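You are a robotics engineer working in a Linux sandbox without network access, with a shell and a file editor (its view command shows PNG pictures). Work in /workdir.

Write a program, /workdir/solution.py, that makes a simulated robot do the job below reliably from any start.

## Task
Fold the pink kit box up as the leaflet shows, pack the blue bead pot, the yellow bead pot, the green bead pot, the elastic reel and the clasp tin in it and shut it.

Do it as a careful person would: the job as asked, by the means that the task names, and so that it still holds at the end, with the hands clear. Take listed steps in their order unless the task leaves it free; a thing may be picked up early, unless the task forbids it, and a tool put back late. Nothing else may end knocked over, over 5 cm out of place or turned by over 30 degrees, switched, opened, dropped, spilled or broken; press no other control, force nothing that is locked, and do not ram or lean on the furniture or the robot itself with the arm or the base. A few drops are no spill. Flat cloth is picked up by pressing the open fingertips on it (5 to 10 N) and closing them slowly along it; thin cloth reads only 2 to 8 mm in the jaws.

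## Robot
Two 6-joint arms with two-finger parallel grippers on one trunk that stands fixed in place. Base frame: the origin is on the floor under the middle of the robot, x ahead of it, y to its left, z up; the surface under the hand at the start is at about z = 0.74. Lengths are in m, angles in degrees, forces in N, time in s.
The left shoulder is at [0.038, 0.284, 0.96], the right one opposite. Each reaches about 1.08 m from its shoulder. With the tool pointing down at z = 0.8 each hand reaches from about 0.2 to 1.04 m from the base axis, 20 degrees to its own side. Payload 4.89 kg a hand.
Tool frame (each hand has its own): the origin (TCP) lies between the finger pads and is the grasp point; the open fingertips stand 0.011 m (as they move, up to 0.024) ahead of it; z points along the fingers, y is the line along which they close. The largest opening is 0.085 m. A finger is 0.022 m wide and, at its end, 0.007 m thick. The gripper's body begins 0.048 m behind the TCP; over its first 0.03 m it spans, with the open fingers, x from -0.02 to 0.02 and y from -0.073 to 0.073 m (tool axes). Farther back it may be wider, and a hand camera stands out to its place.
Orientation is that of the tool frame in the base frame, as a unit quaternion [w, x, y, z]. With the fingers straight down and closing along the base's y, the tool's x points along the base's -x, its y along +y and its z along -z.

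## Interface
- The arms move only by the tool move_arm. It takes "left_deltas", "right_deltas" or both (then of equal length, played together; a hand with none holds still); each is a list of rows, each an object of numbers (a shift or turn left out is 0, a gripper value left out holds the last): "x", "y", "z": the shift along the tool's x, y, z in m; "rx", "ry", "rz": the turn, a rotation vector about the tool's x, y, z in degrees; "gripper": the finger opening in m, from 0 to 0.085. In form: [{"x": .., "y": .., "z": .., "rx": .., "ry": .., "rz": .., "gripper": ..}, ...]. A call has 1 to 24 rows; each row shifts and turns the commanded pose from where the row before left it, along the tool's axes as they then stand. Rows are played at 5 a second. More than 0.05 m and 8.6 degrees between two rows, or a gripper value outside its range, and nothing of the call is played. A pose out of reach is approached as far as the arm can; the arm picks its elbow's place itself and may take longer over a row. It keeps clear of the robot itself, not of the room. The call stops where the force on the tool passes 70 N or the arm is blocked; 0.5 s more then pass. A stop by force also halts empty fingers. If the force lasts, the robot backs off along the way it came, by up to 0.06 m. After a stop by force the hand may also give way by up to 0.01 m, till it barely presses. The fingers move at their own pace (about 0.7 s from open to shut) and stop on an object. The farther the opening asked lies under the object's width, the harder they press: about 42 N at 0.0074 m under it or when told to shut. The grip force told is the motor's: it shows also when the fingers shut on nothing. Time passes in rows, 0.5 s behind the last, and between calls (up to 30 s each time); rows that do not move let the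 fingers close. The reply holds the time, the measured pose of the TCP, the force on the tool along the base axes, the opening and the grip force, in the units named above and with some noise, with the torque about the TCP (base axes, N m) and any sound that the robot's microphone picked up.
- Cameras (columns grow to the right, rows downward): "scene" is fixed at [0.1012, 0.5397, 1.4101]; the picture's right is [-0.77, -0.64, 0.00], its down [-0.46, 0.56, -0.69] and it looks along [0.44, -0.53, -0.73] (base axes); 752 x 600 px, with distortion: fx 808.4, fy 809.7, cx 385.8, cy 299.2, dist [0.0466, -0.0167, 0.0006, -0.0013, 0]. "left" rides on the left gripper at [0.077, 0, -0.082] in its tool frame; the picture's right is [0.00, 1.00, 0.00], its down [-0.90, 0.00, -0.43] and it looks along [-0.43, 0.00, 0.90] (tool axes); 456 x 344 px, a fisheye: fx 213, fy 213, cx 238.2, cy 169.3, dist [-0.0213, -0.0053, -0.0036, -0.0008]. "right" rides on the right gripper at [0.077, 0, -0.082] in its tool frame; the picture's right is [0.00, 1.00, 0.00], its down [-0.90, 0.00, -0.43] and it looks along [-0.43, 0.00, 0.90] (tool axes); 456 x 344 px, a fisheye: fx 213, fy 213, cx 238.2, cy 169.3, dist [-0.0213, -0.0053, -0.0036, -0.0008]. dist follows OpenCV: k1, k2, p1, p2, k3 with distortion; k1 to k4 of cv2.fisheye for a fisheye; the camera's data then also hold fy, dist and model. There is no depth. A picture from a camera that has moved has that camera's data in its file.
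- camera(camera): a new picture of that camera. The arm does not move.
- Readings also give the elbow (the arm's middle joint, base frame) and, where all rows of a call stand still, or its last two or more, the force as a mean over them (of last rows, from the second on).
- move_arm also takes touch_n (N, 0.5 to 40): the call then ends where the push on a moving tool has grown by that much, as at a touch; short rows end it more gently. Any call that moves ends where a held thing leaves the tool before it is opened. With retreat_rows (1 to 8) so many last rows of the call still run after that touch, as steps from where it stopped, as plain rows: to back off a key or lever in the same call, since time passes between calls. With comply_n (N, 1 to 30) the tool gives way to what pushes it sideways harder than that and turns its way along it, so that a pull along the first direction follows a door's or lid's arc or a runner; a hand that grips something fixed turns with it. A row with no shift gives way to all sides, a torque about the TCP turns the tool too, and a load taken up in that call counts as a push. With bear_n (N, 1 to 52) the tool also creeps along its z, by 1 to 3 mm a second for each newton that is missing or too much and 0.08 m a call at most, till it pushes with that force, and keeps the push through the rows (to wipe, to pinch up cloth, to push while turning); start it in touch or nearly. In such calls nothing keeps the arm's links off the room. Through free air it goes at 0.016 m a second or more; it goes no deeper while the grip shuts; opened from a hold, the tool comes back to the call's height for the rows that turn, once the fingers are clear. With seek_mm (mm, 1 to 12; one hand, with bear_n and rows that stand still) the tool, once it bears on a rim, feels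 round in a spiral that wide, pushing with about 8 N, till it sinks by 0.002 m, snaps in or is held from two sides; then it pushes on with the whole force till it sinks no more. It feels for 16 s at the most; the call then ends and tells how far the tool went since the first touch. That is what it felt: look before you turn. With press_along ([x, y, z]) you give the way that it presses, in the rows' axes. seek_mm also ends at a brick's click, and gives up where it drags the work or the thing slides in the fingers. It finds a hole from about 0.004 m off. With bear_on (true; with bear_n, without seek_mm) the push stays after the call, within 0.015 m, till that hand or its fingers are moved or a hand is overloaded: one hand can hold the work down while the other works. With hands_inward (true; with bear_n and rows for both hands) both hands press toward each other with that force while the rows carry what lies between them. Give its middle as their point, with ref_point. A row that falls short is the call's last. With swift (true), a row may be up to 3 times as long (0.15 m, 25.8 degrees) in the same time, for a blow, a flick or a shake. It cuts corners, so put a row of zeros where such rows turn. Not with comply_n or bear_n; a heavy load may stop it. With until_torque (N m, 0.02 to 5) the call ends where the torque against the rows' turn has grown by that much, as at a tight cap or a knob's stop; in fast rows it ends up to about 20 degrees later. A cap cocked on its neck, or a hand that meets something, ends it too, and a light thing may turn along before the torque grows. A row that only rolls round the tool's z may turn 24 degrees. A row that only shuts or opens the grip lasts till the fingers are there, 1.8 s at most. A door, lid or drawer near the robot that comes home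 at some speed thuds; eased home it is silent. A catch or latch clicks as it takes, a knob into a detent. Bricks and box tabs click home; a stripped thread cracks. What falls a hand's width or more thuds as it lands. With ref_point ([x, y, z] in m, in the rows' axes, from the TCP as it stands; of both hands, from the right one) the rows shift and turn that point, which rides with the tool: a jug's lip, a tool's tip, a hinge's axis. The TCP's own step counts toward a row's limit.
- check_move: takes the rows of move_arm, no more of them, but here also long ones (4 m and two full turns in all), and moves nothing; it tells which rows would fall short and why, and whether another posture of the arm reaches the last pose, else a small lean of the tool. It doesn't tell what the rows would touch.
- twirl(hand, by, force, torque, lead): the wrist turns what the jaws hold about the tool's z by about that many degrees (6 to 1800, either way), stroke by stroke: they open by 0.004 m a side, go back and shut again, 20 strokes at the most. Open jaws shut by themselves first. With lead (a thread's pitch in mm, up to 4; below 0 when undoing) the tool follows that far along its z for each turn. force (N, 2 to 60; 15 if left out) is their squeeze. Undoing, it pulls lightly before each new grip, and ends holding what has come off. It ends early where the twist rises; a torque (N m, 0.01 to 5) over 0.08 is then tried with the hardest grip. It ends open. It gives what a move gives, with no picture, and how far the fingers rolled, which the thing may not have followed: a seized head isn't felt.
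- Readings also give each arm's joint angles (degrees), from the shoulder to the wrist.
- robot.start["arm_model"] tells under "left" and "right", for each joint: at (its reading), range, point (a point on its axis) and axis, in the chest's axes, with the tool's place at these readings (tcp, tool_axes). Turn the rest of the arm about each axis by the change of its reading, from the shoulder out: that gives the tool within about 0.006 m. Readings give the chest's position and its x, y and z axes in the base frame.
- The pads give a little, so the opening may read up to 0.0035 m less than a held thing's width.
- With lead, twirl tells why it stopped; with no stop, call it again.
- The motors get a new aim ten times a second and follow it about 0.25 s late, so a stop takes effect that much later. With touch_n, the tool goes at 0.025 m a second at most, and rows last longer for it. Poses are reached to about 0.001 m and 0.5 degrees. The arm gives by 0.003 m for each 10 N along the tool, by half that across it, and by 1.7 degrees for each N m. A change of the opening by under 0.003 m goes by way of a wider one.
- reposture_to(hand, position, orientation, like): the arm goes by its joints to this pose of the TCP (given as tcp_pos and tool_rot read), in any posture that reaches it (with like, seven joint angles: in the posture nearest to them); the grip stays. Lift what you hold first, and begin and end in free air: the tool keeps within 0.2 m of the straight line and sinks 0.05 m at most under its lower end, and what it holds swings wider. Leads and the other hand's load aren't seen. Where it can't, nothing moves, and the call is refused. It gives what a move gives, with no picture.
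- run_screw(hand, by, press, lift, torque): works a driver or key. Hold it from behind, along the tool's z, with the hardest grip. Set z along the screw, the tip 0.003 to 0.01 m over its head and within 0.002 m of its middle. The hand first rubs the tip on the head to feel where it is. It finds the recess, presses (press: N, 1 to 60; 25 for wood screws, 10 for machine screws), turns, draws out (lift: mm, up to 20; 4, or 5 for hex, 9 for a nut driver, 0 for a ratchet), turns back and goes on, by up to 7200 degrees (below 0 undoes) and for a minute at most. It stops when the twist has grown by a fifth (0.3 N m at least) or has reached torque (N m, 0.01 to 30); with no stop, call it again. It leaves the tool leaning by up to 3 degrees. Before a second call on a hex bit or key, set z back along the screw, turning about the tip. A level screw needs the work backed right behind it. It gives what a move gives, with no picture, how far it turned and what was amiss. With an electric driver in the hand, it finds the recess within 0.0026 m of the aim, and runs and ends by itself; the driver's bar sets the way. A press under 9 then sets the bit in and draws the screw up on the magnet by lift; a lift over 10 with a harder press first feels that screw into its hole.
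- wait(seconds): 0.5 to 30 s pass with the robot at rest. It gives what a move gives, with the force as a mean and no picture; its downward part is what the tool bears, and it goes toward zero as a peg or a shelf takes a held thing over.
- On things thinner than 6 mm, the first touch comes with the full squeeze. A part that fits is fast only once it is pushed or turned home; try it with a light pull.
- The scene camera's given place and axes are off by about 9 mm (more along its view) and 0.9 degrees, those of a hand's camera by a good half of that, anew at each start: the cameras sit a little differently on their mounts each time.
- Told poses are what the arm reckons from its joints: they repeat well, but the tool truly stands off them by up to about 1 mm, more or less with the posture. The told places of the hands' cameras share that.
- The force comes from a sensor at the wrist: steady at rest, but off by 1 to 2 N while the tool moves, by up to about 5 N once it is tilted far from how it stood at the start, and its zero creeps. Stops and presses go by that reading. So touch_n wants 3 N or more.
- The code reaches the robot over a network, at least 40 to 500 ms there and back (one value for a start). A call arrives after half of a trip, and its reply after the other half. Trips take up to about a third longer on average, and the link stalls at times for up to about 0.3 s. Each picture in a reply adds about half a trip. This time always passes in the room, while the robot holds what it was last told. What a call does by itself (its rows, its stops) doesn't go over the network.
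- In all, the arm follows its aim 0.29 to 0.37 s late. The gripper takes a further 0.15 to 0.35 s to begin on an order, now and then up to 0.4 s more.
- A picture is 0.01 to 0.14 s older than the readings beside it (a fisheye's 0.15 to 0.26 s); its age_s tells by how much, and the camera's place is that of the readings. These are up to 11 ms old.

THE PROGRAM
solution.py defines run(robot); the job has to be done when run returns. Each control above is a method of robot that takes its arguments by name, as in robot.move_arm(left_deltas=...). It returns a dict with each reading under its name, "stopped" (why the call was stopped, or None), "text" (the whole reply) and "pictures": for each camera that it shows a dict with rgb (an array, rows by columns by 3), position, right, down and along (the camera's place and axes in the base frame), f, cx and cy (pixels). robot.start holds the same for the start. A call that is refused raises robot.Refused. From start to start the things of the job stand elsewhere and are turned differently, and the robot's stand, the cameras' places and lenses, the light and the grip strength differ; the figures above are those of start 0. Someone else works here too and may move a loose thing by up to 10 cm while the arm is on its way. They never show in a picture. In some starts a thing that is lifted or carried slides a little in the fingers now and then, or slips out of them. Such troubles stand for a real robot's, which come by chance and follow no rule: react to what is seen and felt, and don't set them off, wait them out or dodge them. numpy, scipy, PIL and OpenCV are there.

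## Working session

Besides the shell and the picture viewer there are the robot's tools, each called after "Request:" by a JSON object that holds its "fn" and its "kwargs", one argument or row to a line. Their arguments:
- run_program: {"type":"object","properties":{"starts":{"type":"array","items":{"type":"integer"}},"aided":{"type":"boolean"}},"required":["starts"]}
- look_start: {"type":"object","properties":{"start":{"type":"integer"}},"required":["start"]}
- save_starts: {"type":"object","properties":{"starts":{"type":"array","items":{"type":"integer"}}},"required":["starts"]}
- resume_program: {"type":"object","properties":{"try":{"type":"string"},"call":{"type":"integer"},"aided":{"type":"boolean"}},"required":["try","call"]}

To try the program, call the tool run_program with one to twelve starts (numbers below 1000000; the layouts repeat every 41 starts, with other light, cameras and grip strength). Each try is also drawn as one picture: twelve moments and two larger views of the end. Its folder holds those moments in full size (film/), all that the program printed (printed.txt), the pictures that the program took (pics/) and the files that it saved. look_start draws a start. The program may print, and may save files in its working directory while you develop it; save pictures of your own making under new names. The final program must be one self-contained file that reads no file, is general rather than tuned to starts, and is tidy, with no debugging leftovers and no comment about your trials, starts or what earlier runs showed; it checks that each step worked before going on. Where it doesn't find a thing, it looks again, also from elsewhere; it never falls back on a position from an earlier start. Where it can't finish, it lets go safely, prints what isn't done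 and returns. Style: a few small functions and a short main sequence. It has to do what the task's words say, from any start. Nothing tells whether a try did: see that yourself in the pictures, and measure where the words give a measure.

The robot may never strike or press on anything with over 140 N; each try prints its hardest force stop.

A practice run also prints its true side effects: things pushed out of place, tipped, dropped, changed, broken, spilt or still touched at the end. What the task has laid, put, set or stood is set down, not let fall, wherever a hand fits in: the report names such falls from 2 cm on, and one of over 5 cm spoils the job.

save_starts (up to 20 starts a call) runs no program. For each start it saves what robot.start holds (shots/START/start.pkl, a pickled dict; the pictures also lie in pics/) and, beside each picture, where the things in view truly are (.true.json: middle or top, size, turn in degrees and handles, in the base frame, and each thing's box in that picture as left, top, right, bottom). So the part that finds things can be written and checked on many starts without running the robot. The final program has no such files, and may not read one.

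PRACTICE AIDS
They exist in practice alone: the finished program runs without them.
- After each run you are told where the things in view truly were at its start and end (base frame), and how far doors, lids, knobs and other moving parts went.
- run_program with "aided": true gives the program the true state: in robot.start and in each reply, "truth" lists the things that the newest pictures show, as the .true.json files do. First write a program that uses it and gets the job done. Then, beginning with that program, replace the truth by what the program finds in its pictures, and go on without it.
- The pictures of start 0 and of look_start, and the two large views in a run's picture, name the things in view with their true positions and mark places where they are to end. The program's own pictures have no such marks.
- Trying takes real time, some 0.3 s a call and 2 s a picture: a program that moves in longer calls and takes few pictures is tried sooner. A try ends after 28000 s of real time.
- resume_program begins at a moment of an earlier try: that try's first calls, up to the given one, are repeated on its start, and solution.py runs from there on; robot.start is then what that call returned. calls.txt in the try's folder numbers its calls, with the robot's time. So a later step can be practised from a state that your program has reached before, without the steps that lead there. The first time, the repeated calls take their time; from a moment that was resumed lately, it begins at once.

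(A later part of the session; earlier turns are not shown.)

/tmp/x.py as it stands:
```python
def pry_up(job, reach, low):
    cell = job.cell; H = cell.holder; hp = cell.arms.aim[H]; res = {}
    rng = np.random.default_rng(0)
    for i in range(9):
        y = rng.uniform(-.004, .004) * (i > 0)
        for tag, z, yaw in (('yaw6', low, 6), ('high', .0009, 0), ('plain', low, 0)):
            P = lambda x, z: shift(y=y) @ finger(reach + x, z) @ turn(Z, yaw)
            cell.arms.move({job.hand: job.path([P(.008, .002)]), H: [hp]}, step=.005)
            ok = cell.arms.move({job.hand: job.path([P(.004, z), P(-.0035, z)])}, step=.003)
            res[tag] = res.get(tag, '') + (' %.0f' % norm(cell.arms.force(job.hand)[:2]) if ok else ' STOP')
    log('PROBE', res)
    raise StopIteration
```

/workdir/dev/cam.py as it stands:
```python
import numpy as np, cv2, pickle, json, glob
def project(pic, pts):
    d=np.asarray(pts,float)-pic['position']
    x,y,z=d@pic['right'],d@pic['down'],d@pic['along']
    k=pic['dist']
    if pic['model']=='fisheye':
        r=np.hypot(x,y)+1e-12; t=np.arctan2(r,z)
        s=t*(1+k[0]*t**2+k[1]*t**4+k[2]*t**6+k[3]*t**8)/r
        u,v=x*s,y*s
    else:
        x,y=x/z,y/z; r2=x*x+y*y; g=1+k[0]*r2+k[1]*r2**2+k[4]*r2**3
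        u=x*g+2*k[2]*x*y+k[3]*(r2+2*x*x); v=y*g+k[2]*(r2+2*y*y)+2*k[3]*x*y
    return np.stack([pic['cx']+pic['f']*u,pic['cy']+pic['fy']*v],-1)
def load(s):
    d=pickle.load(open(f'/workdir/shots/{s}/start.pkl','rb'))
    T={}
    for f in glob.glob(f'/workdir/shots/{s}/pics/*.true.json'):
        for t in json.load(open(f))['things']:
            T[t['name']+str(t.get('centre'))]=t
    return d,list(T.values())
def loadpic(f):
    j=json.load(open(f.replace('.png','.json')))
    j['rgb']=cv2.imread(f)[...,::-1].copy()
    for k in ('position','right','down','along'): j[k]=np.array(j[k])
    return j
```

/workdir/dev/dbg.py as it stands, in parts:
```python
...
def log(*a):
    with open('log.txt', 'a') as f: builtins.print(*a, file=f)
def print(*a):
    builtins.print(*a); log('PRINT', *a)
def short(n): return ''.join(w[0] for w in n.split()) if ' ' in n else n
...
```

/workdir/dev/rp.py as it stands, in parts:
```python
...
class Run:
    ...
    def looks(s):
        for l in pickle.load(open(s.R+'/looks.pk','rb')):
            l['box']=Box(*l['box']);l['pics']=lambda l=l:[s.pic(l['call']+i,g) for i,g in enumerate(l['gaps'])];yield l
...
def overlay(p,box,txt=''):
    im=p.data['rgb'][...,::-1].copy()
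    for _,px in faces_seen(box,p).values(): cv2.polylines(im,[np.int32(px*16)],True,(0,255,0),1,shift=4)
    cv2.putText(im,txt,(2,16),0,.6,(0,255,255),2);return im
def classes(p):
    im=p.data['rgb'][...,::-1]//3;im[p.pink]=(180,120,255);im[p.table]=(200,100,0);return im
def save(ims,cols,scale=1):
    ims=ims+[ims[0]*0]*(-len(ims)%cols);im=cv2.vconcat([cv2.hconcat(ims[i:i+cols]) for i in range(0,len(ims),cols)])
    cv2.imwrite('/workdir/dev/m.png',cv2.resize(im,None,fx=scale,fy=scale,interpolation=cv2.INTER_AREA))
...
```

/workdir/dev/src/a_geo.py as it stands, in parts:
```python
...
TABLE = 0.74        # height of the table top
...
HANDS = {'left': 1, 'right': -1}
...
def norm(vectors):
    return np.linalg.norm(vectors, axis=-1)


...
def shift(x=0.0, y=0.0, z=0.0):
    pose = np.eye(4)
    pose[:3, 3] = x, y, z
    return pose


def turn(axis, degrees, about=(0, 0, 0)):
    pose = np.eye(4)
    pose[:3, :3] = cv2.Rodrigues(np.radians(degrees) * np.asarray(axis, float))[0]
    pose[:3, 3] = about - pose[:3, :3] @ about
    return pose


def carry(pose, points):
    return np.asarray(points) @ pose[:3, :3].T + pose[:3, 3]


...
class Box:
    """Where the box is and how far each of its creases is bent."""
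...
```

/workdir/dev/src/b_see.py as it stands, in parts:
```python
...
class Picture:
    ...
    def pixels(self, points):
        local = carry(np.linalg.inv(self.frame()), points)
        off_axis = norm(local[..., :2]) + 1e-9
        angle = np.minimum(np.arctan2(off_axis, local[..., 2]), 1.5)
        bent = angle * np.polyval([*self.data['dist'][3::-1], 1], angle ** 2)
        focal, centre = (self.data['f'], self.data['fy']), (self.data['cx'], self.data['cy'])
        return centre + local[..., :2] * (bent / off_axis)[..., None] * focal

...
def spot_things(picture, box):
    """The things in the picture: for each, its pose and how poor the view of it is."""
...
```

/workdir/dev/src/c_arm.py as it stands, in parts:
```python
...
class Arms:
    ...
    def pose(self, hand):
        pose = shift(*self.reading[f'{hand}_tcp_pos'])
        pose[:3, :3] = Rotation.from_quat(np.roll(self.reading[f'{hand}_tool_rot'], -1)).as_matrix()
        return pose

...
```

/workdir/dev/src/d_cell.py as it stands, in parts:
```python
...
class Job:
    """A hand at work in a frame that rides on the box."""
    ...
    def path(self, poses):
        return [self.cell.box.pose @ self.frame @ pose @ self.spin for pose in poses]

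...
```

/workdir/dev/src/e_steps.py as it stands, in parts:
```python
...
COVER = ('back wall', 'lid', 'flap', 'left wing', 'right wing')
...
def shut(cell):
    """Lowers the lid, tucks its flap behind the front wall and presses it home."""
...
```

```bash
cd /workdir; cat dev/mk.py dev/log.sh; cat /tmp/ed.py; cat dev/rp.py; ls; ls tries 2>/dev/null | tail -12
```

```text
"""mk.py [until=GOAL] [from=GOAL run=NNN] [final=1] [X=python]"""
import sys,glob,base64,pickle,zlib,os
a=dict(x.split('=',1) for x in sys.argv[1:])
src='\n\n'.join(open(f).read().strip('\n')+'\n' for f in sorted(glob.glob('/workdir/dev/src/*.py')))
if not a.get('final'):
    src=src.replace("        if total > ","        COST[0] = total\n        if total > ")
    state='';call=0
    if 'from' in a:
        R=glob.glob('/workdir/runs/%s'%a['run'])[0]
        raw=open('%s/state_%s.pk'%(R,a['from'].replace(' ','_')),'rb').read();state=base64.b64encode(raw).decode()
        call=pickle.loads(zlib.decompress(raw))['call'];print('resume',os.path.basename(R),'call',call)
    src+='\nUNTIL=%r;SKIP=[%r];CALL0=%d;STATE=%r\n'%(a.get('until'),a.get('from'),call,state)+open('/workdir/dev/dbg.py').read()
    if 'X' in a: src+='\n'+(open(a['X']).read() if os.path.exists(a['X']) else a['X'])+'\n'
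open(a.get('out','/workdir/solution.py'),'w').write(src);compile(src,'s','exec')
#!/bin/bash
# log.sh N [grep pattern] : logs of the last N runs
date +%T
for R in $(ls -d /workdir/runs/* | tail -${1:-1}); do echo "#### $(basename $R) $(tail -1 $R/calls.txt)"; grep -E "${2:-.}" $R/log.txt | cut -c1-${3:-220}; done
import re
def sub(path, old, new, count=1):
    s=open(path).read(); assert s.count(old)>=1, (path, old[:60]); assert count!=1 or s.count(old)==1,(path,old[:60],s.count(old))
    open(path,'w').write(s.replace(old,new))
def block(path, start, end, new):
    s=open(path).read(); i=s.index(start); j=s.index(end,i+1) if end else len(s)
    open(path,'w').write(s[:i]+new+s[j:])
A,B,C,D,E=['/workdir/dev/src/%s.py'%n for n in ('a_geo','b_see','c_arm','d_cell','e_steps')]
"""offline access to a run's pictures"""
import sys,glob,pickle,zlib,time,re;sys.path.insert(0,'/workdir/dev')
from cam import loadpic
exec(''.join(open(f).read() for f in sorted(glob.glob('/workdir/dev/src/*.py'))))
np.set_printoptions(precision=1,suppress=True,linewidth=200)
class Run:
    def __init__(s,n):
        s.R=R=glob.glob('/workdir/runs/%s'%n)[0]
        s.states={f.split('state_')[1][:-3].replace('_',' '):pickle.loads(zlib.decompress(open(f,'rb').read())) for f in glob.glob(R+'/state_*')}
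        calls=[int(l.split()[0]) for l in open(R+'/calls.txt') if 'camera' in l]
        files=[f for f in sorted(glob.glob(R+'/pics/*.png')) if '/000_' not in f]
        s.files=dict(zip(calls[::-1],files[::-1]));s.mounts=next(iter(s.states.values()))['mounts']
    def pic(s,c,gap=0):
        f=s.files[c];p=Picture(loadpic(f),s.mounts['left' if 'left' in f else 'right'].copy())
        M=np.eye(4);M[:3]=np.transpose([(0,1,0),(-.902,0,-.431),(-.431,0,.902),(.077,0,-.082)]);b=hand_balls(gap)[:10]
        p.blot_out(carry(p.told@np.linalg.inv(M),b[:,:3]),b[:,3]);return p
    def looks(s):
        for l in pickle.load(open(s.R+'/looks.pk','rb')):
            l['box']=Box(*l['box']);l['pics']=lambda l=l:[s.pic(l['call']+i,g) for i,g in enumerate(l['gaps'])];yield l
    def box(s,goal): return Box(*s.states[goal]['box'])
def overlay(p,box,txt=''):
    im=p.data['rgb'][...,::-1].copy()
    for _,px in faces_seen(box,p).values(): cv2.polylines(im,[np.int32(px*16)],True,(0,255,0),1,shift=4)
    cv2.putText(im,txt,(2,16),0,.6,(0,255,255),2);return im
def classes(p):
    im=p.data['rgb'][...,::-1]//3;im[p.pink]=(180,120,255);im[p.table]=(200,100,0);return im
def save(ims,cols,scale=1):
    ims=ims+[ims[0]*0]*(-len(ims)%cols);im=cv2.vconcat([cv2.hconcat(ims[i:i+cols]) for i in range(0,len(ims),cols)])
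    cv2.imwrite('/workdir/dev/m.png',cv2.resize(im,None,fx=scale,fy=scale,interpolation=cv2.INTER_AREA))
def diff(a,b): D=np.linalg.inv(a)@b;return np.array([D[0,3]*1e3,D[1,3]*1e3,np.degrees(np.arctan2(D[1,0],D[0,0]))])
dev
pics
runs
shots
solution.py
start0
```

```bash
cd /workdir; ls runs | tail -9; tail -32 runs/045_start28/log.txt | cut -c1-200; grep -n -E '^(33[5-9]|34[0-9]|35[0-3]) ' runs/045_start28/moves.txt | cut -c1-150; ls runs/045_start28/*.pk | xargs -n1 basename | tr '\n' ' '
```

```text
045_start24
045_start28
045_start37
045_start4
046_start20
046_start24
046_start37
047_start37
048_start37
  [247] ['pack', 'set_down'] stopped in row 9 (right hand): the force on the tool changed by as much as was asked; the commanded pose now lies on the row's line, as far along as the tool got
  250 look err[ 1.  -0.9 -0.6] gre:15
PRINT elastic reel packed: the elastic reel is not in the box
  252 look err[ 1.5  1.5 -0.3] moved[0.4 2.4 0.3]
  270 choose left spin 0 at [4.8 0.3] | other tip [-0. 20. 30.] lean [-0.  0.] yaw 48 | cost 7.6 (0.1s)
  272 look err[-1.8 -0.8 -1.6] moved[-3.3 -2.3 -1.3]
PRINT elastic reel packed: the elastic reel is not to be seen
  292 look err[ 1.4  3.  -0. ] moved[3.1 3.9 1.6]
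  310 choose left spin 0 at [ 4.8 -0. ] | other tip [-0. 20. 30.] lean [-0.  0.] yaw 48 | cost 7.3 (0.1s)
  312 look err[-1.4 -0.8 -1.5] moved[-2.8 -3.8 -1.5]
  315 choose right spin 0 at [5.1 0.5] | other tip [-13. -18.  30.] lean [0. 0.] yaw -10 | cost 9.4 (0.1s)
  317 look err[-0.5 -1.2 -1. ]
  320 choose right spin 0 at [5.  0.5] | other tip [-13. -18.  30.] lean [0. 0.] yaw -11 | cost 10.1 (0.1s)
  322 look err[ 0.6 -1.  -0.6] ela:1 gre:17
  325 choose right spin 0 at [-0.  -4.3] | other tip [-13.2 -17.9  30. ] lean [0. 0.] yaw -11 | cost 8.1 (0.0s)
  328 look err[ 1.1 -3.7  0.1] moved[ 0.5 -2.8  0.7]
  [330] ['pack', 'set_down'] stopped in row 9 (right hand): the force on the tool changed by as much as was asked; the commanded pose now lies on the row's line, as far along as the tool got
  333 look err[ 0.  -3.1  0.2] ela:1 yel:17
== clasp tin packed  call 333 t 736 real 957
  333 choose right spin 0 at [-18.5  36.5] | other tip [-13.5 -17.5  30. ] lean [-0. -0.] yaw -12 | cost 1.1 (0.0s)
  336 look err[ 0.  -3.1  0.2] cla:2
  339 choose right spin 0 at [4.2 0.4] | other tip [-13.5 -17.5  30. ] lean [-0. -0.] yaw -12 | cost 9.5 (0.0s)
  342 look err[ 0.9 -1.1 -0.9] moved[ 0.9  1.9 -1.1]
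  [344] ['pack', 'set_down'] stopped in row 9 (right hand): the force on the tool changed by as much as was asked; the commanded pose now lies on the row's line, as far along as the tool got
  347 look err[ 0.8 -0.8 -1. ]
PRINT clasp tin packed: the clasp tin is not in the box
  349 look err[ 0.2  9.  -0.8] moved[-0.8  9.7  0.2]
PRINT clasp tin packed: the clasp tin is not to be seen
  369 look err[1.  2.4 0.1] moved[ 0.9 -6.6  0.9]
PRINT clasp tin packed: the clasp tin is not to be seen
PRINT Not done: clasp tin packed, lid shut
end real 1054 15:52:26
209:335 743.7 pick>begin>travel l0 F[-0.6  1.3  0.1] g0.0000 r1 F[ 0.2 -0.3  1.3] g0.0732
210:337 746.3 pick>land>land l0 F[-0.7  1.   0.5] g0.0000 r5 F[ 0.  -0.1  1.3] g0.0732
211:338 748.2 pick>land>land l0 F[-0.4  0.6 -0.2] g0.0000 r5 F[ 0.2 -0.8  1.2] g0.0732
212:339 749.9 pack>pick>grip l0 F[-0.4  1.2 -0.4] g0.0000 r1 F[ 0.4 -0.4  1.6] g0.0509
213:340 751.6 pack>begin>lift l0 F[-0.2  1.1  0.2] g0.0000 r4 F[-0.1 -0.1  0.9] g0.0509
214:341 756.8 pack>begin>travel l0 F[-0.8  1.1  0.1] g0.0000 r21 F[ 0.3 -0.5  1.3] g0.0509
215:343 759.7 pack>set_down l0 F[-0.8  0.7  0.2] g0.0000 r5 F[ 0.6 -0.1  1. ] g0.0509
216:344 762.5 pack>set_down l0 F[0.1 0.5 0.8] g0.0000 r9 F[0.3 0.  2.3] g0.0509
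217:345 764.0 pack>set_down>grip l0 F[-0.3  0.6  0.6] g0.0000 r1 F[0.1 0.  2. ] g0.0588
218:346 765.8 pack>set_down>lift l0 F[-0.2  0.5  0.3] g0.0000 r4 F[0.5 0.1 1.1] g0.0588
219:350 772.1 find_thing>look_round>travel l11 F[-0.5  1.   0.9] g0.0000 r11 F[-0.2 -0.4  1.2] g0.0000
220:353 776.1 find_thing>look_round>travel l10 F[-0.5  1.4 -0.1] g0.0000 r10 F[-0.1 -0.2  0.9] g0.0000
looks.pk state_back_wall_creased.pk state_back_wall_up.pk state_blue_bead_pot_packed.pk state_clasp_tin_packed.pk state_elastic_reel_packed.pk state_flap_in.pk state_front_wall_up.pk state_green_bead_pot_packed.pk state_inner_wall_rolled_over.pk state_left_back_ear_in.pk state_left_front_ear_in.pk state_left_side_up.pk state_left_wing_in.pk state_right_back_ear_in.pk state_right_front_ear_in.pk state_right_side_up.pk state_right_wing_in.pk state_yellow_bead_pot_packed.pk 
```

```bash
cd /workdir; cat dev/e39.py | head -70
```

```text
def run(robot):
    g=Rig(robot);g.cmd['left']=T([-.0021,-.0015,-.0063])@g.cmd['left']
    g.cam('left');B=frame(g);g.show()
    f=lambda y,z,lean=0:tool(B,[0,y,z],yaw=90,tip=(-.011,0,.0235),lean=(0,lean))
    lid=lambda phi,d,lean=15:f(.0818-d*np.cos(R_(phi))+.002*np.sin(R_(phi)),.051+d*np.sin(R_(phi))+.002*np.cos(R_(phi))+.022*max(0,np.sin(R_(lean+phi)))*0,lean)
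    def see(tag):
        g.cam('scene');g.show(tag);print('   lid',g.truth['pink kit box lid']['pivot'])
    g.move('right',[lid(p,.11) for p in (85,75,65,55,48,42,36,31)],step=.012);see('31')
    s=lambda y,z:tool(B,[0,y,z],yaw=-90,tip=(-.011,0,.0235),lean=(0,-10))
    up(g,'left',.015);see('off')
    g.move('left',[B@T([0,-.1,.02])@np.linalg.inv(B)@g.cmd['left'],tool(B,[0,-.2,.08]),s(-.15,.06),s(-.10,.056)])
    g.move('right',[lid(p,.11) for p in (25,20)],step=.005);see('20')
    g.move('left',s(-.069,.056),step=.004);see('pushed')
    for p in (15,10):
        g.move('right',lid(p,.11)@T([0,0,-.003]),step=.004);see('phi %d'%p)
        if g.force('right')[2]>10: return
    g.move('left',[s(-.1,.056),s(-.15,.1)],step=.02);see('out')
    v=lambda y,z:tool(B,[0,y,z],yaw=90,tip=(0,0,.0235))
    for z in (.062,.057,.053,.050,.047):
        g.move('right',v(-.035,z),step=.003);see('z %s'%z)
        if g.force('right')[2]>8: break
    g.call('wait',seconds=15);see('dwell')
    g.move('right',v(-.035,.09),step=.003);see('free')
    g.call('wait',seconds=5);see('later')
```

```bash
cd /workdir; cat > dev/x_shut.py <<'EOF'
def peek(cell, tag=''):
    spy = cell.arms.robot; last = spy.last
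    spy.camera(camera='scene')
    log('   peek', spy.n, tag, *['%s=%.1f' % (short(n), spy.truth[n]['now']) for n in (*COVER, 'left side', 'right side', 'front wall') if n in spy.truth and spy.truth[n]['n'] == spy.n], 'box', np.array(spy.truth['pink kit box']['centre'][:2]) * 1e3, *['%s F%s' % (h[0], np.array(last[h + '_wrist_force'])) for h in HANDS])
def peeking(on):
    def mv(self, poses, **o):
        try: _jm(self, poses, **o)
        finally: peek(self.cell)
    Job.move = mv if on else _jm
_jm = Job.move
EOF
cat dev/x_shut.py > /tmp/x.py; cat >> /tmp/x.py <<'EOF'
def t(cell):
    cell.arms.aim = {h: cell.arms.pose(h) for h in HANDS}; cell.arms.gap['right'] = .059; cell.things.clear()
    peeking(True)
    try: shut(cell)
    finally: peek(cell, 'end'); log(traceback.format_exc()[-200:]); raise StopIteration
def steps(): yield 'clasp tin packed', None, t, ()
EOF
python3 dev/mk.py from="clasp tin packed" run=045_start28 X=/tmp/x.py
```

```text
resume 045_start28 call 333
```

Request:
{"fn": "resume_program", "kwargs": {
  "try": "045_start28",
  "call": 347,
  "aided": true
}}

```text
start 28: the program ran to its end; ended at 801 s after 18 calls; force stops 1, the hardest at 70 N; side effects: kit box lid is still touched; kit box flap is still touched; picture: runs/049_start28/film.png
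truly, at the start (base frame, m): pink kit box middle [0.363, -0.027, 0.741], turned 172.0 degrees; bead pot middle [0.592, 0.108, 0.748], turned 180.0 degrees; pink kit box inside top [0.363, -0.029, 0.743], turned 172.0 degrees; bead pot middle [0.61, -0.055, 0.748], turned 173.0 degrees; bead pot middle [0.7, 0.228, 0.748], turned -138.0 degrees; elastic reel middle [0.583, -0.134, 0.748], turned 122.0 degrees; clasp tin middle [0.573, -0.219, 0.748], turned 37.0 degrees; leaflet middle [0.782, -0.041, 0.873], turned -98.0 degrees; orange t-shirt middle [0.487, 0.424, 0.77], its own corners (two of the hem, then the upper outer ends) [[0.505, 0.417, 0.745], [0.471, 0.475, 0.745], [0.449, 0.511, 0.749], [0.553, 0.351, 0.745]], the middle of its top edge [0.487, 0.539, 0.745], 24% lying open; pink kit box left lid wing middle [0.426, -0.249, 0.741], turned to 0.0 degrees (shut 90.0, open 0.0); pink kit box left back ear middle [0.45, -0.146, 0.741], turned to 0.0 degrees (shut 90.0, open 0.0); grey basket middle [0.48, 0.44, 0.76], turned -90.0 degrees; pink kit box left front ear middle [0.478, 0.066, 0.741], turned to -0.0 degrees (shut 90.0, open 0.0); pink kit box inner wall middle [0.385, 0.135, 0.741], turned to -0.0 degrees (shut 90.0, open 0.0); pink kit box left side middle [0.464, -0.04, 0.741], turned to -0.0 degrees (shut 90.0, open 0.0); pink kit box wall top middle [0.381, 0.107, 0.741], turned to -0.0 degrees (shut 90.0, open 0.0)
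truly, at the end (base frame, m): pink kit box middle [0.313, 0.134, 0.741], turned -164.0 degrees; bead pot middle [0.313, 0.125, 0.751], turned -130.0 degrees; pink kit box inside top [0.314, 0.132, 0.743], turned -164.0 degrees; bead pot middle [0.327, 0.083, 0.751], turned -120.0 degrees; bead pot middle [0.355, 0.138, 0.751], turned -82.0 degrees; elastic reel middle [0.302, 0.175, 0.751], turned -3.0 degrees; clasp tin middle [0.275, 0.118, 0.751], turned 105.0 degrees; pink kit box wall top middle [0.292, 0.209, 0.792], turned to 83.1 degrees (shut 90.0, open 0.0); pink kit box lid middle [0.321, 0.104, 0.849], turned to 40.5 degrees (shut 90.0, open 0.0); pink kit box inner wall middle [0.293, 0.206, 0.768], turned to 96.0 degrees (shut 90.0, open 0.0); pink kit box front wall middle [0.291, 0.212, 0.767], turned to 89.5 degrees (shut 90.0, open 0.0); pink kit box lid flap middle [0.302, 0.172, 0.905], turned to 54.3 degrees (shut 90.0, open 0.0); pink kit box right lid wing middle [0.242, 0.098, 0.84], turned to 71.3 degrees (shut 90.0, open 0.0); pink kit box left lid wing middle [0.392, 0.141, 0.84], turned to 71.8 degrees (shut 90.0, open 0.0); pink kit box back wall middle [0.335, 0.055, 0.767], turned to 90.6 degrees (shut 90.0, open 0.0); pink kit box right side middle [0.239, 0.113, 0.767], turned to 88.7 degrees (shut 90.0, open 0.0)
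truly, parts that move: pink kit box left lid wing turns from 90 (shut) to 0 (open) degrees: 0 at the start, 0 to 144.7 on the way, 71.8 at the end; pink kit box left back ear turns from 90 (shut) to 0 (open) degrees: 0 at the start, -31.6 to 170 on the way, 88.9 at the end; pink kit box left front ear turns from 90 (shut) to 0 (open) degrees: -0 at the start, -31.7 to 167.3 on the way, 89.6 at the end; pink kit box inner wall turns from 90 (shut) to 0 (open) degrees: -0 at the start, -0 to 100 on the way, 96 at the end; pink kit box left side turns from 90 (shut) to 0 (open) degrees: -0 at the start, -0 to 147.6 on the way, 88.8 at the end; pink kit box wall top turns from 90 (shut) to 0 (open) degrees: -0 at the start, -0 to 98 on the way, 83.1 at the end; pink kit box front wall turns from 90 (shut) to 0 (open) degrees: -0 at the start, -0 to 90.5 on the way, 89.5 at the end; pink kit box lid turns from 90 (shut) to 0 (open) degrees: -0 at the start, -1 to 41 on the way, 40.5 at the end
```

```bash
cd /workdir; bash dev/log.sh 1
```

```text
17:11:31
#### 049_start28 365 800.2 s camera
== clasp tin packed  call 333 t 766 real 0
  333 choose right spin 0 at [0.  8.2] | other tip [-0.  -8.3  5.3] lean [  0. -10.] yaw -45 | cost 20.4 (0.0s)
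  337 look err[ 2.1  0.3 -0.1] fw=90/90 wt=82/83 iw=97/96 bw=39/? flap=70/72 rs=90/90 rw=74/? rfe=90/90 rbe=93/? ls=87/90 lw=73/? lfe=90/90 lbe=84/?
   peek 342  lid=-0.2 flap=72.5 lw=75.1 rw=74.4 ls=89.8 rs=89.8 fw=89.6 box [316.  97.] l F[-3.7  0.7 18.4] r F[ 0.9 -1.1  3.1]
   peek 344  lid=6.7 flap=72.5 lw=75.1 rw=74.4 ls=89.8 rs=89.8 fw=89.6 box [316.  97.] l F[-4.8  0.5 19.5] r F[-0.2 -1.3  1.9]
   peek 346  lid=40.9 flap=62.3 lw=72.8 rw=72.0 ls=88.9 rs=88.9 fw=90.5 box [317.  98.] l F[-3.   9.1 18. ] r F[  4.  -20.5  21.6]
   peek 348  bw=90.7 lid=40.3 flap=58.4 lw=72.5 rw=71.9 ls=88.8 fw=89.5 box [313. 114.] l F[0.  1.3 0. ] r F[ 0.7 -0.8  3.4]
  [349] ['shut', 'mv'] stopped in row 8 (right hand): the force on the tool passed its limit at 70 N (the readings are from after the stop); the commanded pose is now the measured one
   peek 350  bw=90.7 lid=40.5 flap=54.2 lw=71.8 rw=71.3 rs=88.7 fw=89.5 box [313. 134.] l F[-1.4  4.  -0.6] r F[ 2.8 -4.   6.5]
   peek 351 end bw=90.6 lid=40.5 flap=54.3 lw=71.8 rw=71.3 rs=88.7 fw=89.5 box [313. 134.] l F[-1.4  4.  -0.6] r F[ 2.8 -4.   6.5]
t reach that far')
<run_path>.Trouble: stopped in row 8 (right hand): the force on the tool passed its limit at 70 N (the readings are from after the stop); the commanded pose is now the measured one
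end real 57 17:09:45
```

```bash
cd /workdir; ls runs/049_start28/pics/*.png | tail -9; python3 - <<'EOF'
import cv2,glob,numpy as np
fs=sorted(glob.glob('/workdir/runs/049_start28/pics/*scene.png'))
print(fs)
ims=[cv2.imread(f) for f in fs[-5:-2]]
ims=[cv2.resize(i[130:600,250:650],None,fx=1.15,fy=1.15) for i in ims]
cv2.imwrite('/workdir/dev/m.png',cv2.hconcat(ims))
EOF
cat runs/049_start28/moves.txt | cut -c1-150
```

```text
runs/049_start28/pics/394_right.png
runs/049_start28/pics/397_left.png
runs/049_start28/pics/398_right.png
runs/049_start28/pics/404_scene.png
runs/049_start28/pics/406_scene.png
runs/049_start28/pics/408_scene.png
runs/049_start28/pics/410_scene.png
runs/049_start28/pics/412_scene.png
runs/049_start28/pics/413_scene.png
['/workdir/runs/049_start28/pics/404_scene.png', '/workdir/runs/049_start28/pics/406_scene.png', '/workdir/runs/049_start28/pics/408_scene.png', '/workdir/runs/049_start28/pics/410_scene.png', '/workdir/runs/049_start28/pics/412_scene.png', '/workdir/runs/049_start28/pics/413_scene.png']
334 772.6 begin_held>begin>travel l24 F[-0.4  2.   1.3] g0.0000 r24 F[ 1.1 -0.5  3. ] g0.0000
335 775.3 begin_held>begin>travel l9 F[-0.2  1.5  0.5] g0.0000 r9 F[ 1.5 -1.   3. ] g0.0000
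338 778.5 swing_cover_up>begin_held>land l3 F[-1.   1.   0.3] g0.0000 r3 F[ 1.3 -0.7  3.4] g0.0000
339 780.4 swing_cover_up>begin_held>land l5 F[-0.5  1.4  0.8] g0.0000 r5 F[ 1.2 -1.5  2.9] g0.0000
340 782.3 shut>swing_cover_up>begin_held l5 F[-4.8  0.8 18.9] g0.0000 r0 F[ 1.1 -1.1  3. ] g0.0000
341 784.6 shut>swing_cover_up>mv l0 F[-3.7  0.7 18.4] g0.0000 r7 F[ 0.9 -1.1  3.1] g0.0000
343 790.0 shut>swing_cover_up>mv l0 F[-4.8  0.5 19.5] g0.0000 r20 F[-0.2 -1.3  1.9] g0.0000
345 793.6 t>shut>mv l0 F[-3.   9.1 18. ] g0.0000 r11 F[  4.  -20.5  21.6] g0.0000
347 796.2 t>shut>mv l6 F[0.  1.3 0. ] g0.0000 r0 F[ 0.7 -0.8  3.4] g0.0000
349 799.5 t>shut>mv l0 F[-1.4  4.  -0.6] g0.0000 r8 F[ 2.8 -4.   6.5] g0.0000
```

View /workdir/dev/m.png

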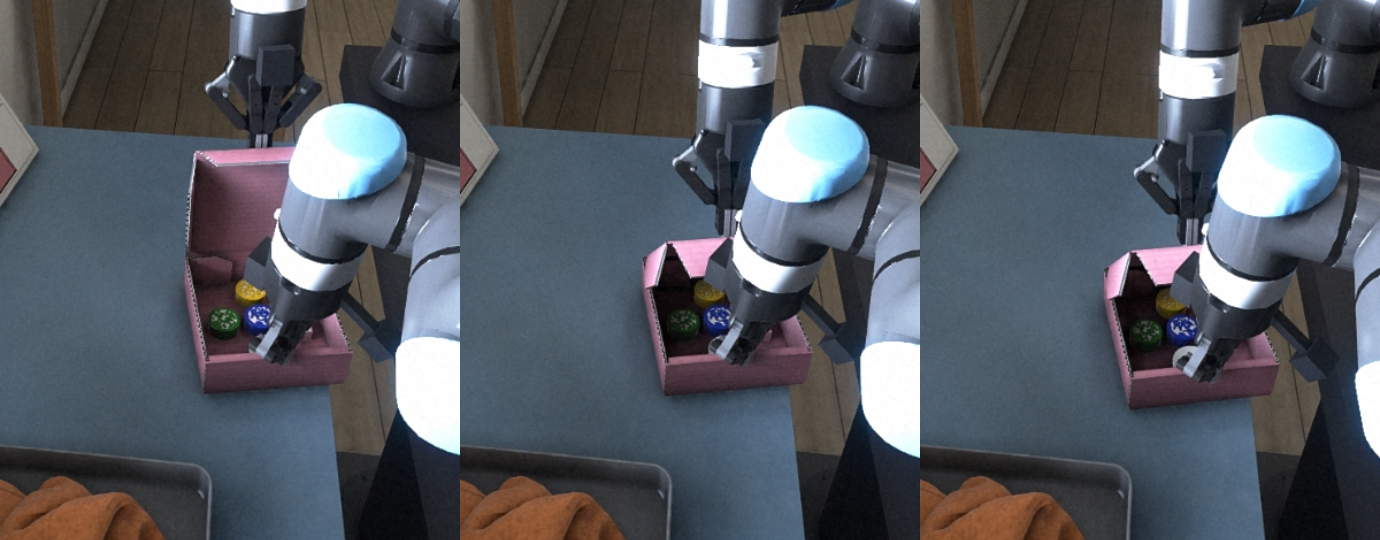

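```bash
cd /workdir; python3 - <<'EOF'
import cv2,glob,numpy as np
fs=sorted(glob.glob('/workdir/runs/049_start28/pics/*scene.png'))
ims=[cv2.imread(f) for f in (fs[1],fs[2])]
ims=[cv2.resize(i[290:440,395:505],None,fx=4.5,fy=4.5,interpolation=cv2.INTER_CUBIC) for i in ims]
cv2.imwrite('/workdir/dev/m.png',cv2.hconcat(ims))
EOF
cat dev/mock.py | head -50; cat dev/mockall.sh
```

```text
import sys,glob,time;sys.path.insert(0,'/workdir/dev')
from lay import layout
src=''.join(open(f).read() for f in sorted(glob.glob('/workdir/dev/src/*.py')))
exec(src.replace("        if total > ","        COST.append(total)\n        if total > "))
np.set_printoptions(precision=2,suppress=True,linewidth=200)
COST=[];V='-v' in sys.argv
def ground_of(box,T):
    sh=[t for t in T if t['name']=='orange t-shirt'];lf=[t for t in T if t['name']=='leaflet']
    g=Ground.__new__(Ground);g.chart=ch=Chart(box.pose[:3,3],.6,.005);P=ch.points()
    top=np.ones(P.shape[:2],np.uint8);top[0]=0;bas=np.zeros_like(top);lea=bas.copy()
    if sh:
        d=np.subtract(sh[0]['neck'],sh[0]['own_corners'][3]);a=np.degrees(np.arctan2(d[1],d[0])-np.arctan2(.188,-.066))
        F=shift(*sh[0]['neck'][:2])@turn(Z,a)@shift(-.007,-.099);L=carry(np.linalg.inv(F),P)
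        top=np.uint8((L[...,0]>-.238)&(L[...,1]>-.744)&(L[...,0]<.5));bas=np.uint8((abs(L[...,0])<.115)&(abs(L[...,1])<.145))
    if lf:
        L=carry(np.linalg.inv(shift(*lf[0]['centre'])@turn(Z,lf[0]['yaw'])),P);lea=np.uint8((abs(L[...,0])<.21)&(L[...,1]>-.097)&(L[...,1]<.15))
    depth=ndimage.distance_transform_edt;taken=bas|lea;taken[0,0]=1
    g.inland=(depth(top)-depth(1-top))*.005;g.room=(depth(1-taken)-depth(taken))*.005
    h=np.minimum(.03-1.7*g.room,np.where(bas,.07,.28));g.clutter=(P+Z*h[...,None])[::2,::2][taken[::2,::2]>0]
    return g,'T'*bool(sh)+'L'*bool(lf)
class Robot:
    Refused=KeyError
    def __init__(s,d): s.start=d;s.t=0
    def move_arm(s,**k):
        for h in HANDS:
            for r in k.get(h+'_deltas',[]): assert norm([r['x'],r['y'],r['z']])<=.05 and norm([r['rx'],r['ry'],r['rz']])<=8.6
        s.t+=.8+.2*len(k.get('left_deltas') or k['right_deltas']);return dict(s.start,stopped=None)
    def wait(s,seconds): s.t+=seconds;return s.start
W={}
def mv(self,paths,*a,_m=Arms.move,**k):
    n=len(next(iter(paths.values())))
    B={h:arm_balls(h,np.array(paths.get(h,[self.aim[h]]*n)),dict(k.get('gaps',())).get(h,self.gap[h])) for h in HANDS}
    (l,r,_),(q,_,_)=B.values()
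    W['hh']=min(W.get('hh',9),(norm(l[:,:,None]-q[:,None])-r-r[:,None]).min())
    for h in paths:
        W['ob']=min(W.get('ob',9),(TREE.query(B[h][0],distance_upper_bound=.1)[0]-r).min());W['roll']=max(W.get('roll',0),abs(roll_of(h,np.array(paths[h]))).max());W['sp']=min(W.get('sp',9),B[h][2].min()+.006)
    return _m(self,paths,*a,**k)
Arms.move=mv
Arms.pose=lambda self,h,_p=Arms.pose:self.aim[h] if hasattr(self,'aim') else _p(self,h)
import inspect
def push(self,poses,**k): self.move(poses+poses[-1:]*3,**k);return 30 if inspect.currentframe().f_back.f_code.co_name=='hold' else 5
Job.push=push
Arms.load=lambda s,h:30
def grip(self,gap,_g=Job.grip):
    _g(self,gap);f=inspect.currentframe().f_back;w=f.f_code.co_name
    if w=='set_down': self.cell.real[f.f_back.f_locals['name']]=self.cell.box.pose@self.frame
    return {'roll_front':.0096,'crease_back_wall':.003}.get(w,gap+.011)
Job.grip=grip
def look(self,*h,**k): self.things.update(self.real);return dict(self.real)
Cell.look=look
export OMP_NUM_THREADS=1; cd /workdir; (python3 dev/mock.py $(seq 0 19) > /tmp/a.txt 2>&1 & python3 dev/mock.py $(seq 20 39) > /tmp/b.txt 2>&1; wait); cat /tmp/a.txt /tmp/b.txt | sed 's/ cpu [0-9]*//; s/ bead pot packed//g; s/right /R/g; s/left /L/g; s/ t [0-9]*//; s/ \[lid shut FAIL [0-9]*\]//; s/inner wall rolled over/roll/; s/back wall /bw/g; s/ ear in/ear/g' | cut -c1-260
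```

View /workdir/dev/m.png

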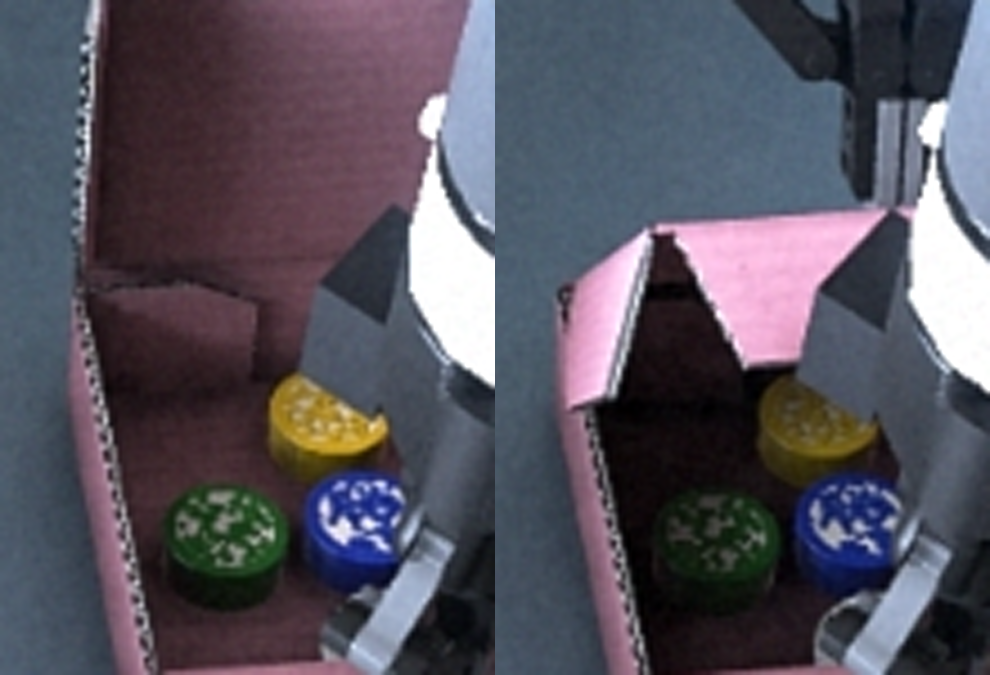

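```bash
cd /workdir; grep -h -E 'reach|other arm|short' runs/04*/log.txt | grep '^  \[' | cut -c1-330 | sed 's/[0-9]\+/N/g' | sort | uniq -c | sort -rn | head -5
cat > dev/t_things.py <<'EOF'
"""detector on all looks of runs: per-look found/true"""
from rp import *
tot=np.zeros(4,int);ims=[];errs={}
for pat in sys.argv[1:]:
  for R in sorted(glob.glob('/workdir/runs/%s*'%pat)):
    r=Run(R.split('/')[-1])
    for l in r.looks():
        if not l['items']: continue
        b=l['truth'].get('pink kit box')
        box=Box(shift(*b['centre'][:2],TABLE)@turn(Z,b['yaw']),l['box'].angles) if b else l['box']
        ps=l['pics']();true={tuple(np.round(t['centre'][:2],3)):t for t in l['items']}
        got=[]
        for p in ps:
            for n,(pose,poor) in spot_things(p,box).items():
                e=min([norm(t['centre'][:2]-pose[:2,3]) for t in true.values() if t['name'] in n] or [9]);got.append(pose[:2,3])
                if e>.012: tot[3]+=1;print(R[-10:],l['call'],'FALSE',n,pose[:2,3]*100,'%.0f'%(e*1e3));ims.append(overlay(p,box,n))
                elif len(ps)==1 and poor<.3: errs.setdefault(n,[]).append(e*1e3)
        if len(ps)==1 and l['gaps'][0]>.043:
            eye=ps[0].told[:3,3]
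            for t in true.values():
                if abs(carry(np.linalg.inv(box.pose),t['centre']))[:2].max()<.07 and t['centre'][2]<.76 and norm(box.pose[:2,3]-eye[:2])<.14:
                    ok=any(norm(g-t['centre'][:2])<.012 for g in got);tot[0]+=1;tot[1]+=ok
                    if not ok: print(R[-7:],l['call'],'miss',t['name'][:4],end='; ')
print('\nin box',tot[0],'found',tot[1],'false',tot[3],{n[:3]:np.percentile(e,[50,90,100]).round(1).tolist() for n,e in errs.items()})
if ims: save(ims[:6],3,.7)
EOF
cd dev; python3 t_things.py 045 | cut -c1-900
```

```text
      3   [N] ['begin', 'travel'] left hand out of reach, approached as far as the arm can: row N (row N: the arm would meet the other arm; short by N.N m and N.N degrees)
      2   [N] ['look_round', 'travel'] left hand out of reach, approached as far as the arm can: row N (row N: joint N at its end (N is at the shoulder); short by N.N m and N.N degrees)
45_start20 16 FALSE elastic reel [38.6  3.5] 249
45_start20 59 FALSE green bead pot [52.   5.8] 15
45_start24 72 FALSE green bead pot [86.5 -5.4] 13
45_start24 221 FALSE green bead pot [87.6 -4.1] 15
45_start24 235 FALSE green bead pot [87.8 -4.3] 13
45_start24 248 FALSE yellow bead pot [98.9  0. ] 34
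45_start24 274 FALSE yellow bead pot [66.8  5.3] 13
start24 274 miss bead; start24 274 miss bead; 45_start24 282 FALSE clasp tin [ 64.1 -29.3] 163
start24 287 miss bead; start24 287 miss bead; start24 300 miss bead; start24 300 miss bead; start24 300 miss elas; 45_start28 100 FALSE green bead pot [68.1 23. ] 19
45_start28 104 FALSE clasp tin [46.5 -0.1] 243
45_start28 154 FALSE blue bead pot [58.9  9.5] 13
45_start28 168 FALSE yellow bead pot [61.1 -6.9] 14
45_start28 250 FALSE green bead pot [34.2  9.9] 15
start28 250 miss bead; start28 250 miss bead; start28 250 miss bead; start28 250 miss elas; 45_start28 251 FALSE green bead pot [34.2  9.8] 15
start28 272 miss bead; start28 272 miss bead; start28 272 miss bead; start28 272 miss elas; 45_start28 291 FALSE yellow bead pot [32.4  6.8] 21
start28 312 miss bead; start28 312 miss bead; start28 312 miss bead; start28 317 miss bead; start28 317 miss bead; start28 317 miss bead; start28 317 miss elas; 45_start28 322 FALSE green bead pot [34.   9.8] 17
start28 322 miss bead; start28 322 miss bead; start28 322 miss bead; start28 328 miss bead; start28 328 miss bead; start28 328 miss bead; 45_start28 333 FALSE yellow bead pot [32.3  6.5] 17
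start28 333 miss bead; start28 333 miss bead; start28 333 miss bead; start28 342 miss bead; start28 342 miss bead; start28 342 miss bead; start28 342 miss elas; start28 347 miss bead; start28 347 miss bead; start28 347 miss bead; start28 347 miss elas; start28 347 miss clas; 45_start28 348 FALSE blue bead pot [29.7  8.6] 19
45_start28 368 FALSE blue bead pot [29.8  8.9] 18
45_start28 368 FALSE yellow bead pot [32.3  7. ] 22
45_start37 16 FALSE blue bead pot [65.6 14.8] 14
45_start37 74 FALSE yellow bead pot [67.7 -5.8] 16
45_start37 199 FALSE green bead pot [65.5  2.3] 14
start37 265 miss bead; start37 278 miss bead; 45_start37 280 FALSE green bead pot [35.8 46.9] 580
start37 291 miss bead; start37 291 miss bead; start37 291 miss elas; start37 342 miss bead; 045_start4 16 FALSE clasp tin [78.   4.5] 338
045_start4 21 FALSE yellow bead pot [28.7 -4. ] 452
045_start4 88 FALSE clasp tin [76.9 15.6] 427
045_start4 93 FALSE yellow bead pot [28.6 -5. ] 452
045_start4 109 FALSE green bead pot [73.7 -9.5] 13
045_start4 202 FALSE yellow bead pot [79.5 -3. ] 12
045_start4 212 FALSE clasp tin [71.4 19.7] 445
045_start4 246 FALSE yellow bead pot [79.5 -2.9] 13

in box 73 found 27 false 32 {'yel': [1.9, 3.3, 3.4], 'blu': [1.9, 3.5, 5.1], 'gre': [1.5, 2.5, 2.6], 'cla': [0.8, 2.1, 2.5], 'ela': [0.8, 1.2, 1.6]}
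```

```bash
cd /workdir/dev; cat > /tmp/v.py <<'EOF'
import sys;sys.path.insert(0,'/workdir/dev')
from rp import *
ims=[]
for n,c in (('045_start28',347),('045_start24',300),('045_start4',88),('045_start28',104)):
    r=Run(n);l=[l for l in r.looks() if l['call']==c][0];ps=l['pics']()
    p=next((p for p in ps if 'clasp tin' in spot_things(p,l['box'])),ps[0])
    ims.append([p.data['rgb'][...,::-1].copy(),classes(p)])
    for k,(pose,_) in spot_things(p,l['box']).items(): cv2.putText(ims[-1][0],k[0],np.int32(p.pixels(pose[:3,3]+Z*.017)),0,.6,(0,0,255),2)
save([i[0] for i in ims]+[i[1] for i in ims],4,.8)
EOF
python3 /tmp/v.py
```

```text
(no output)
```

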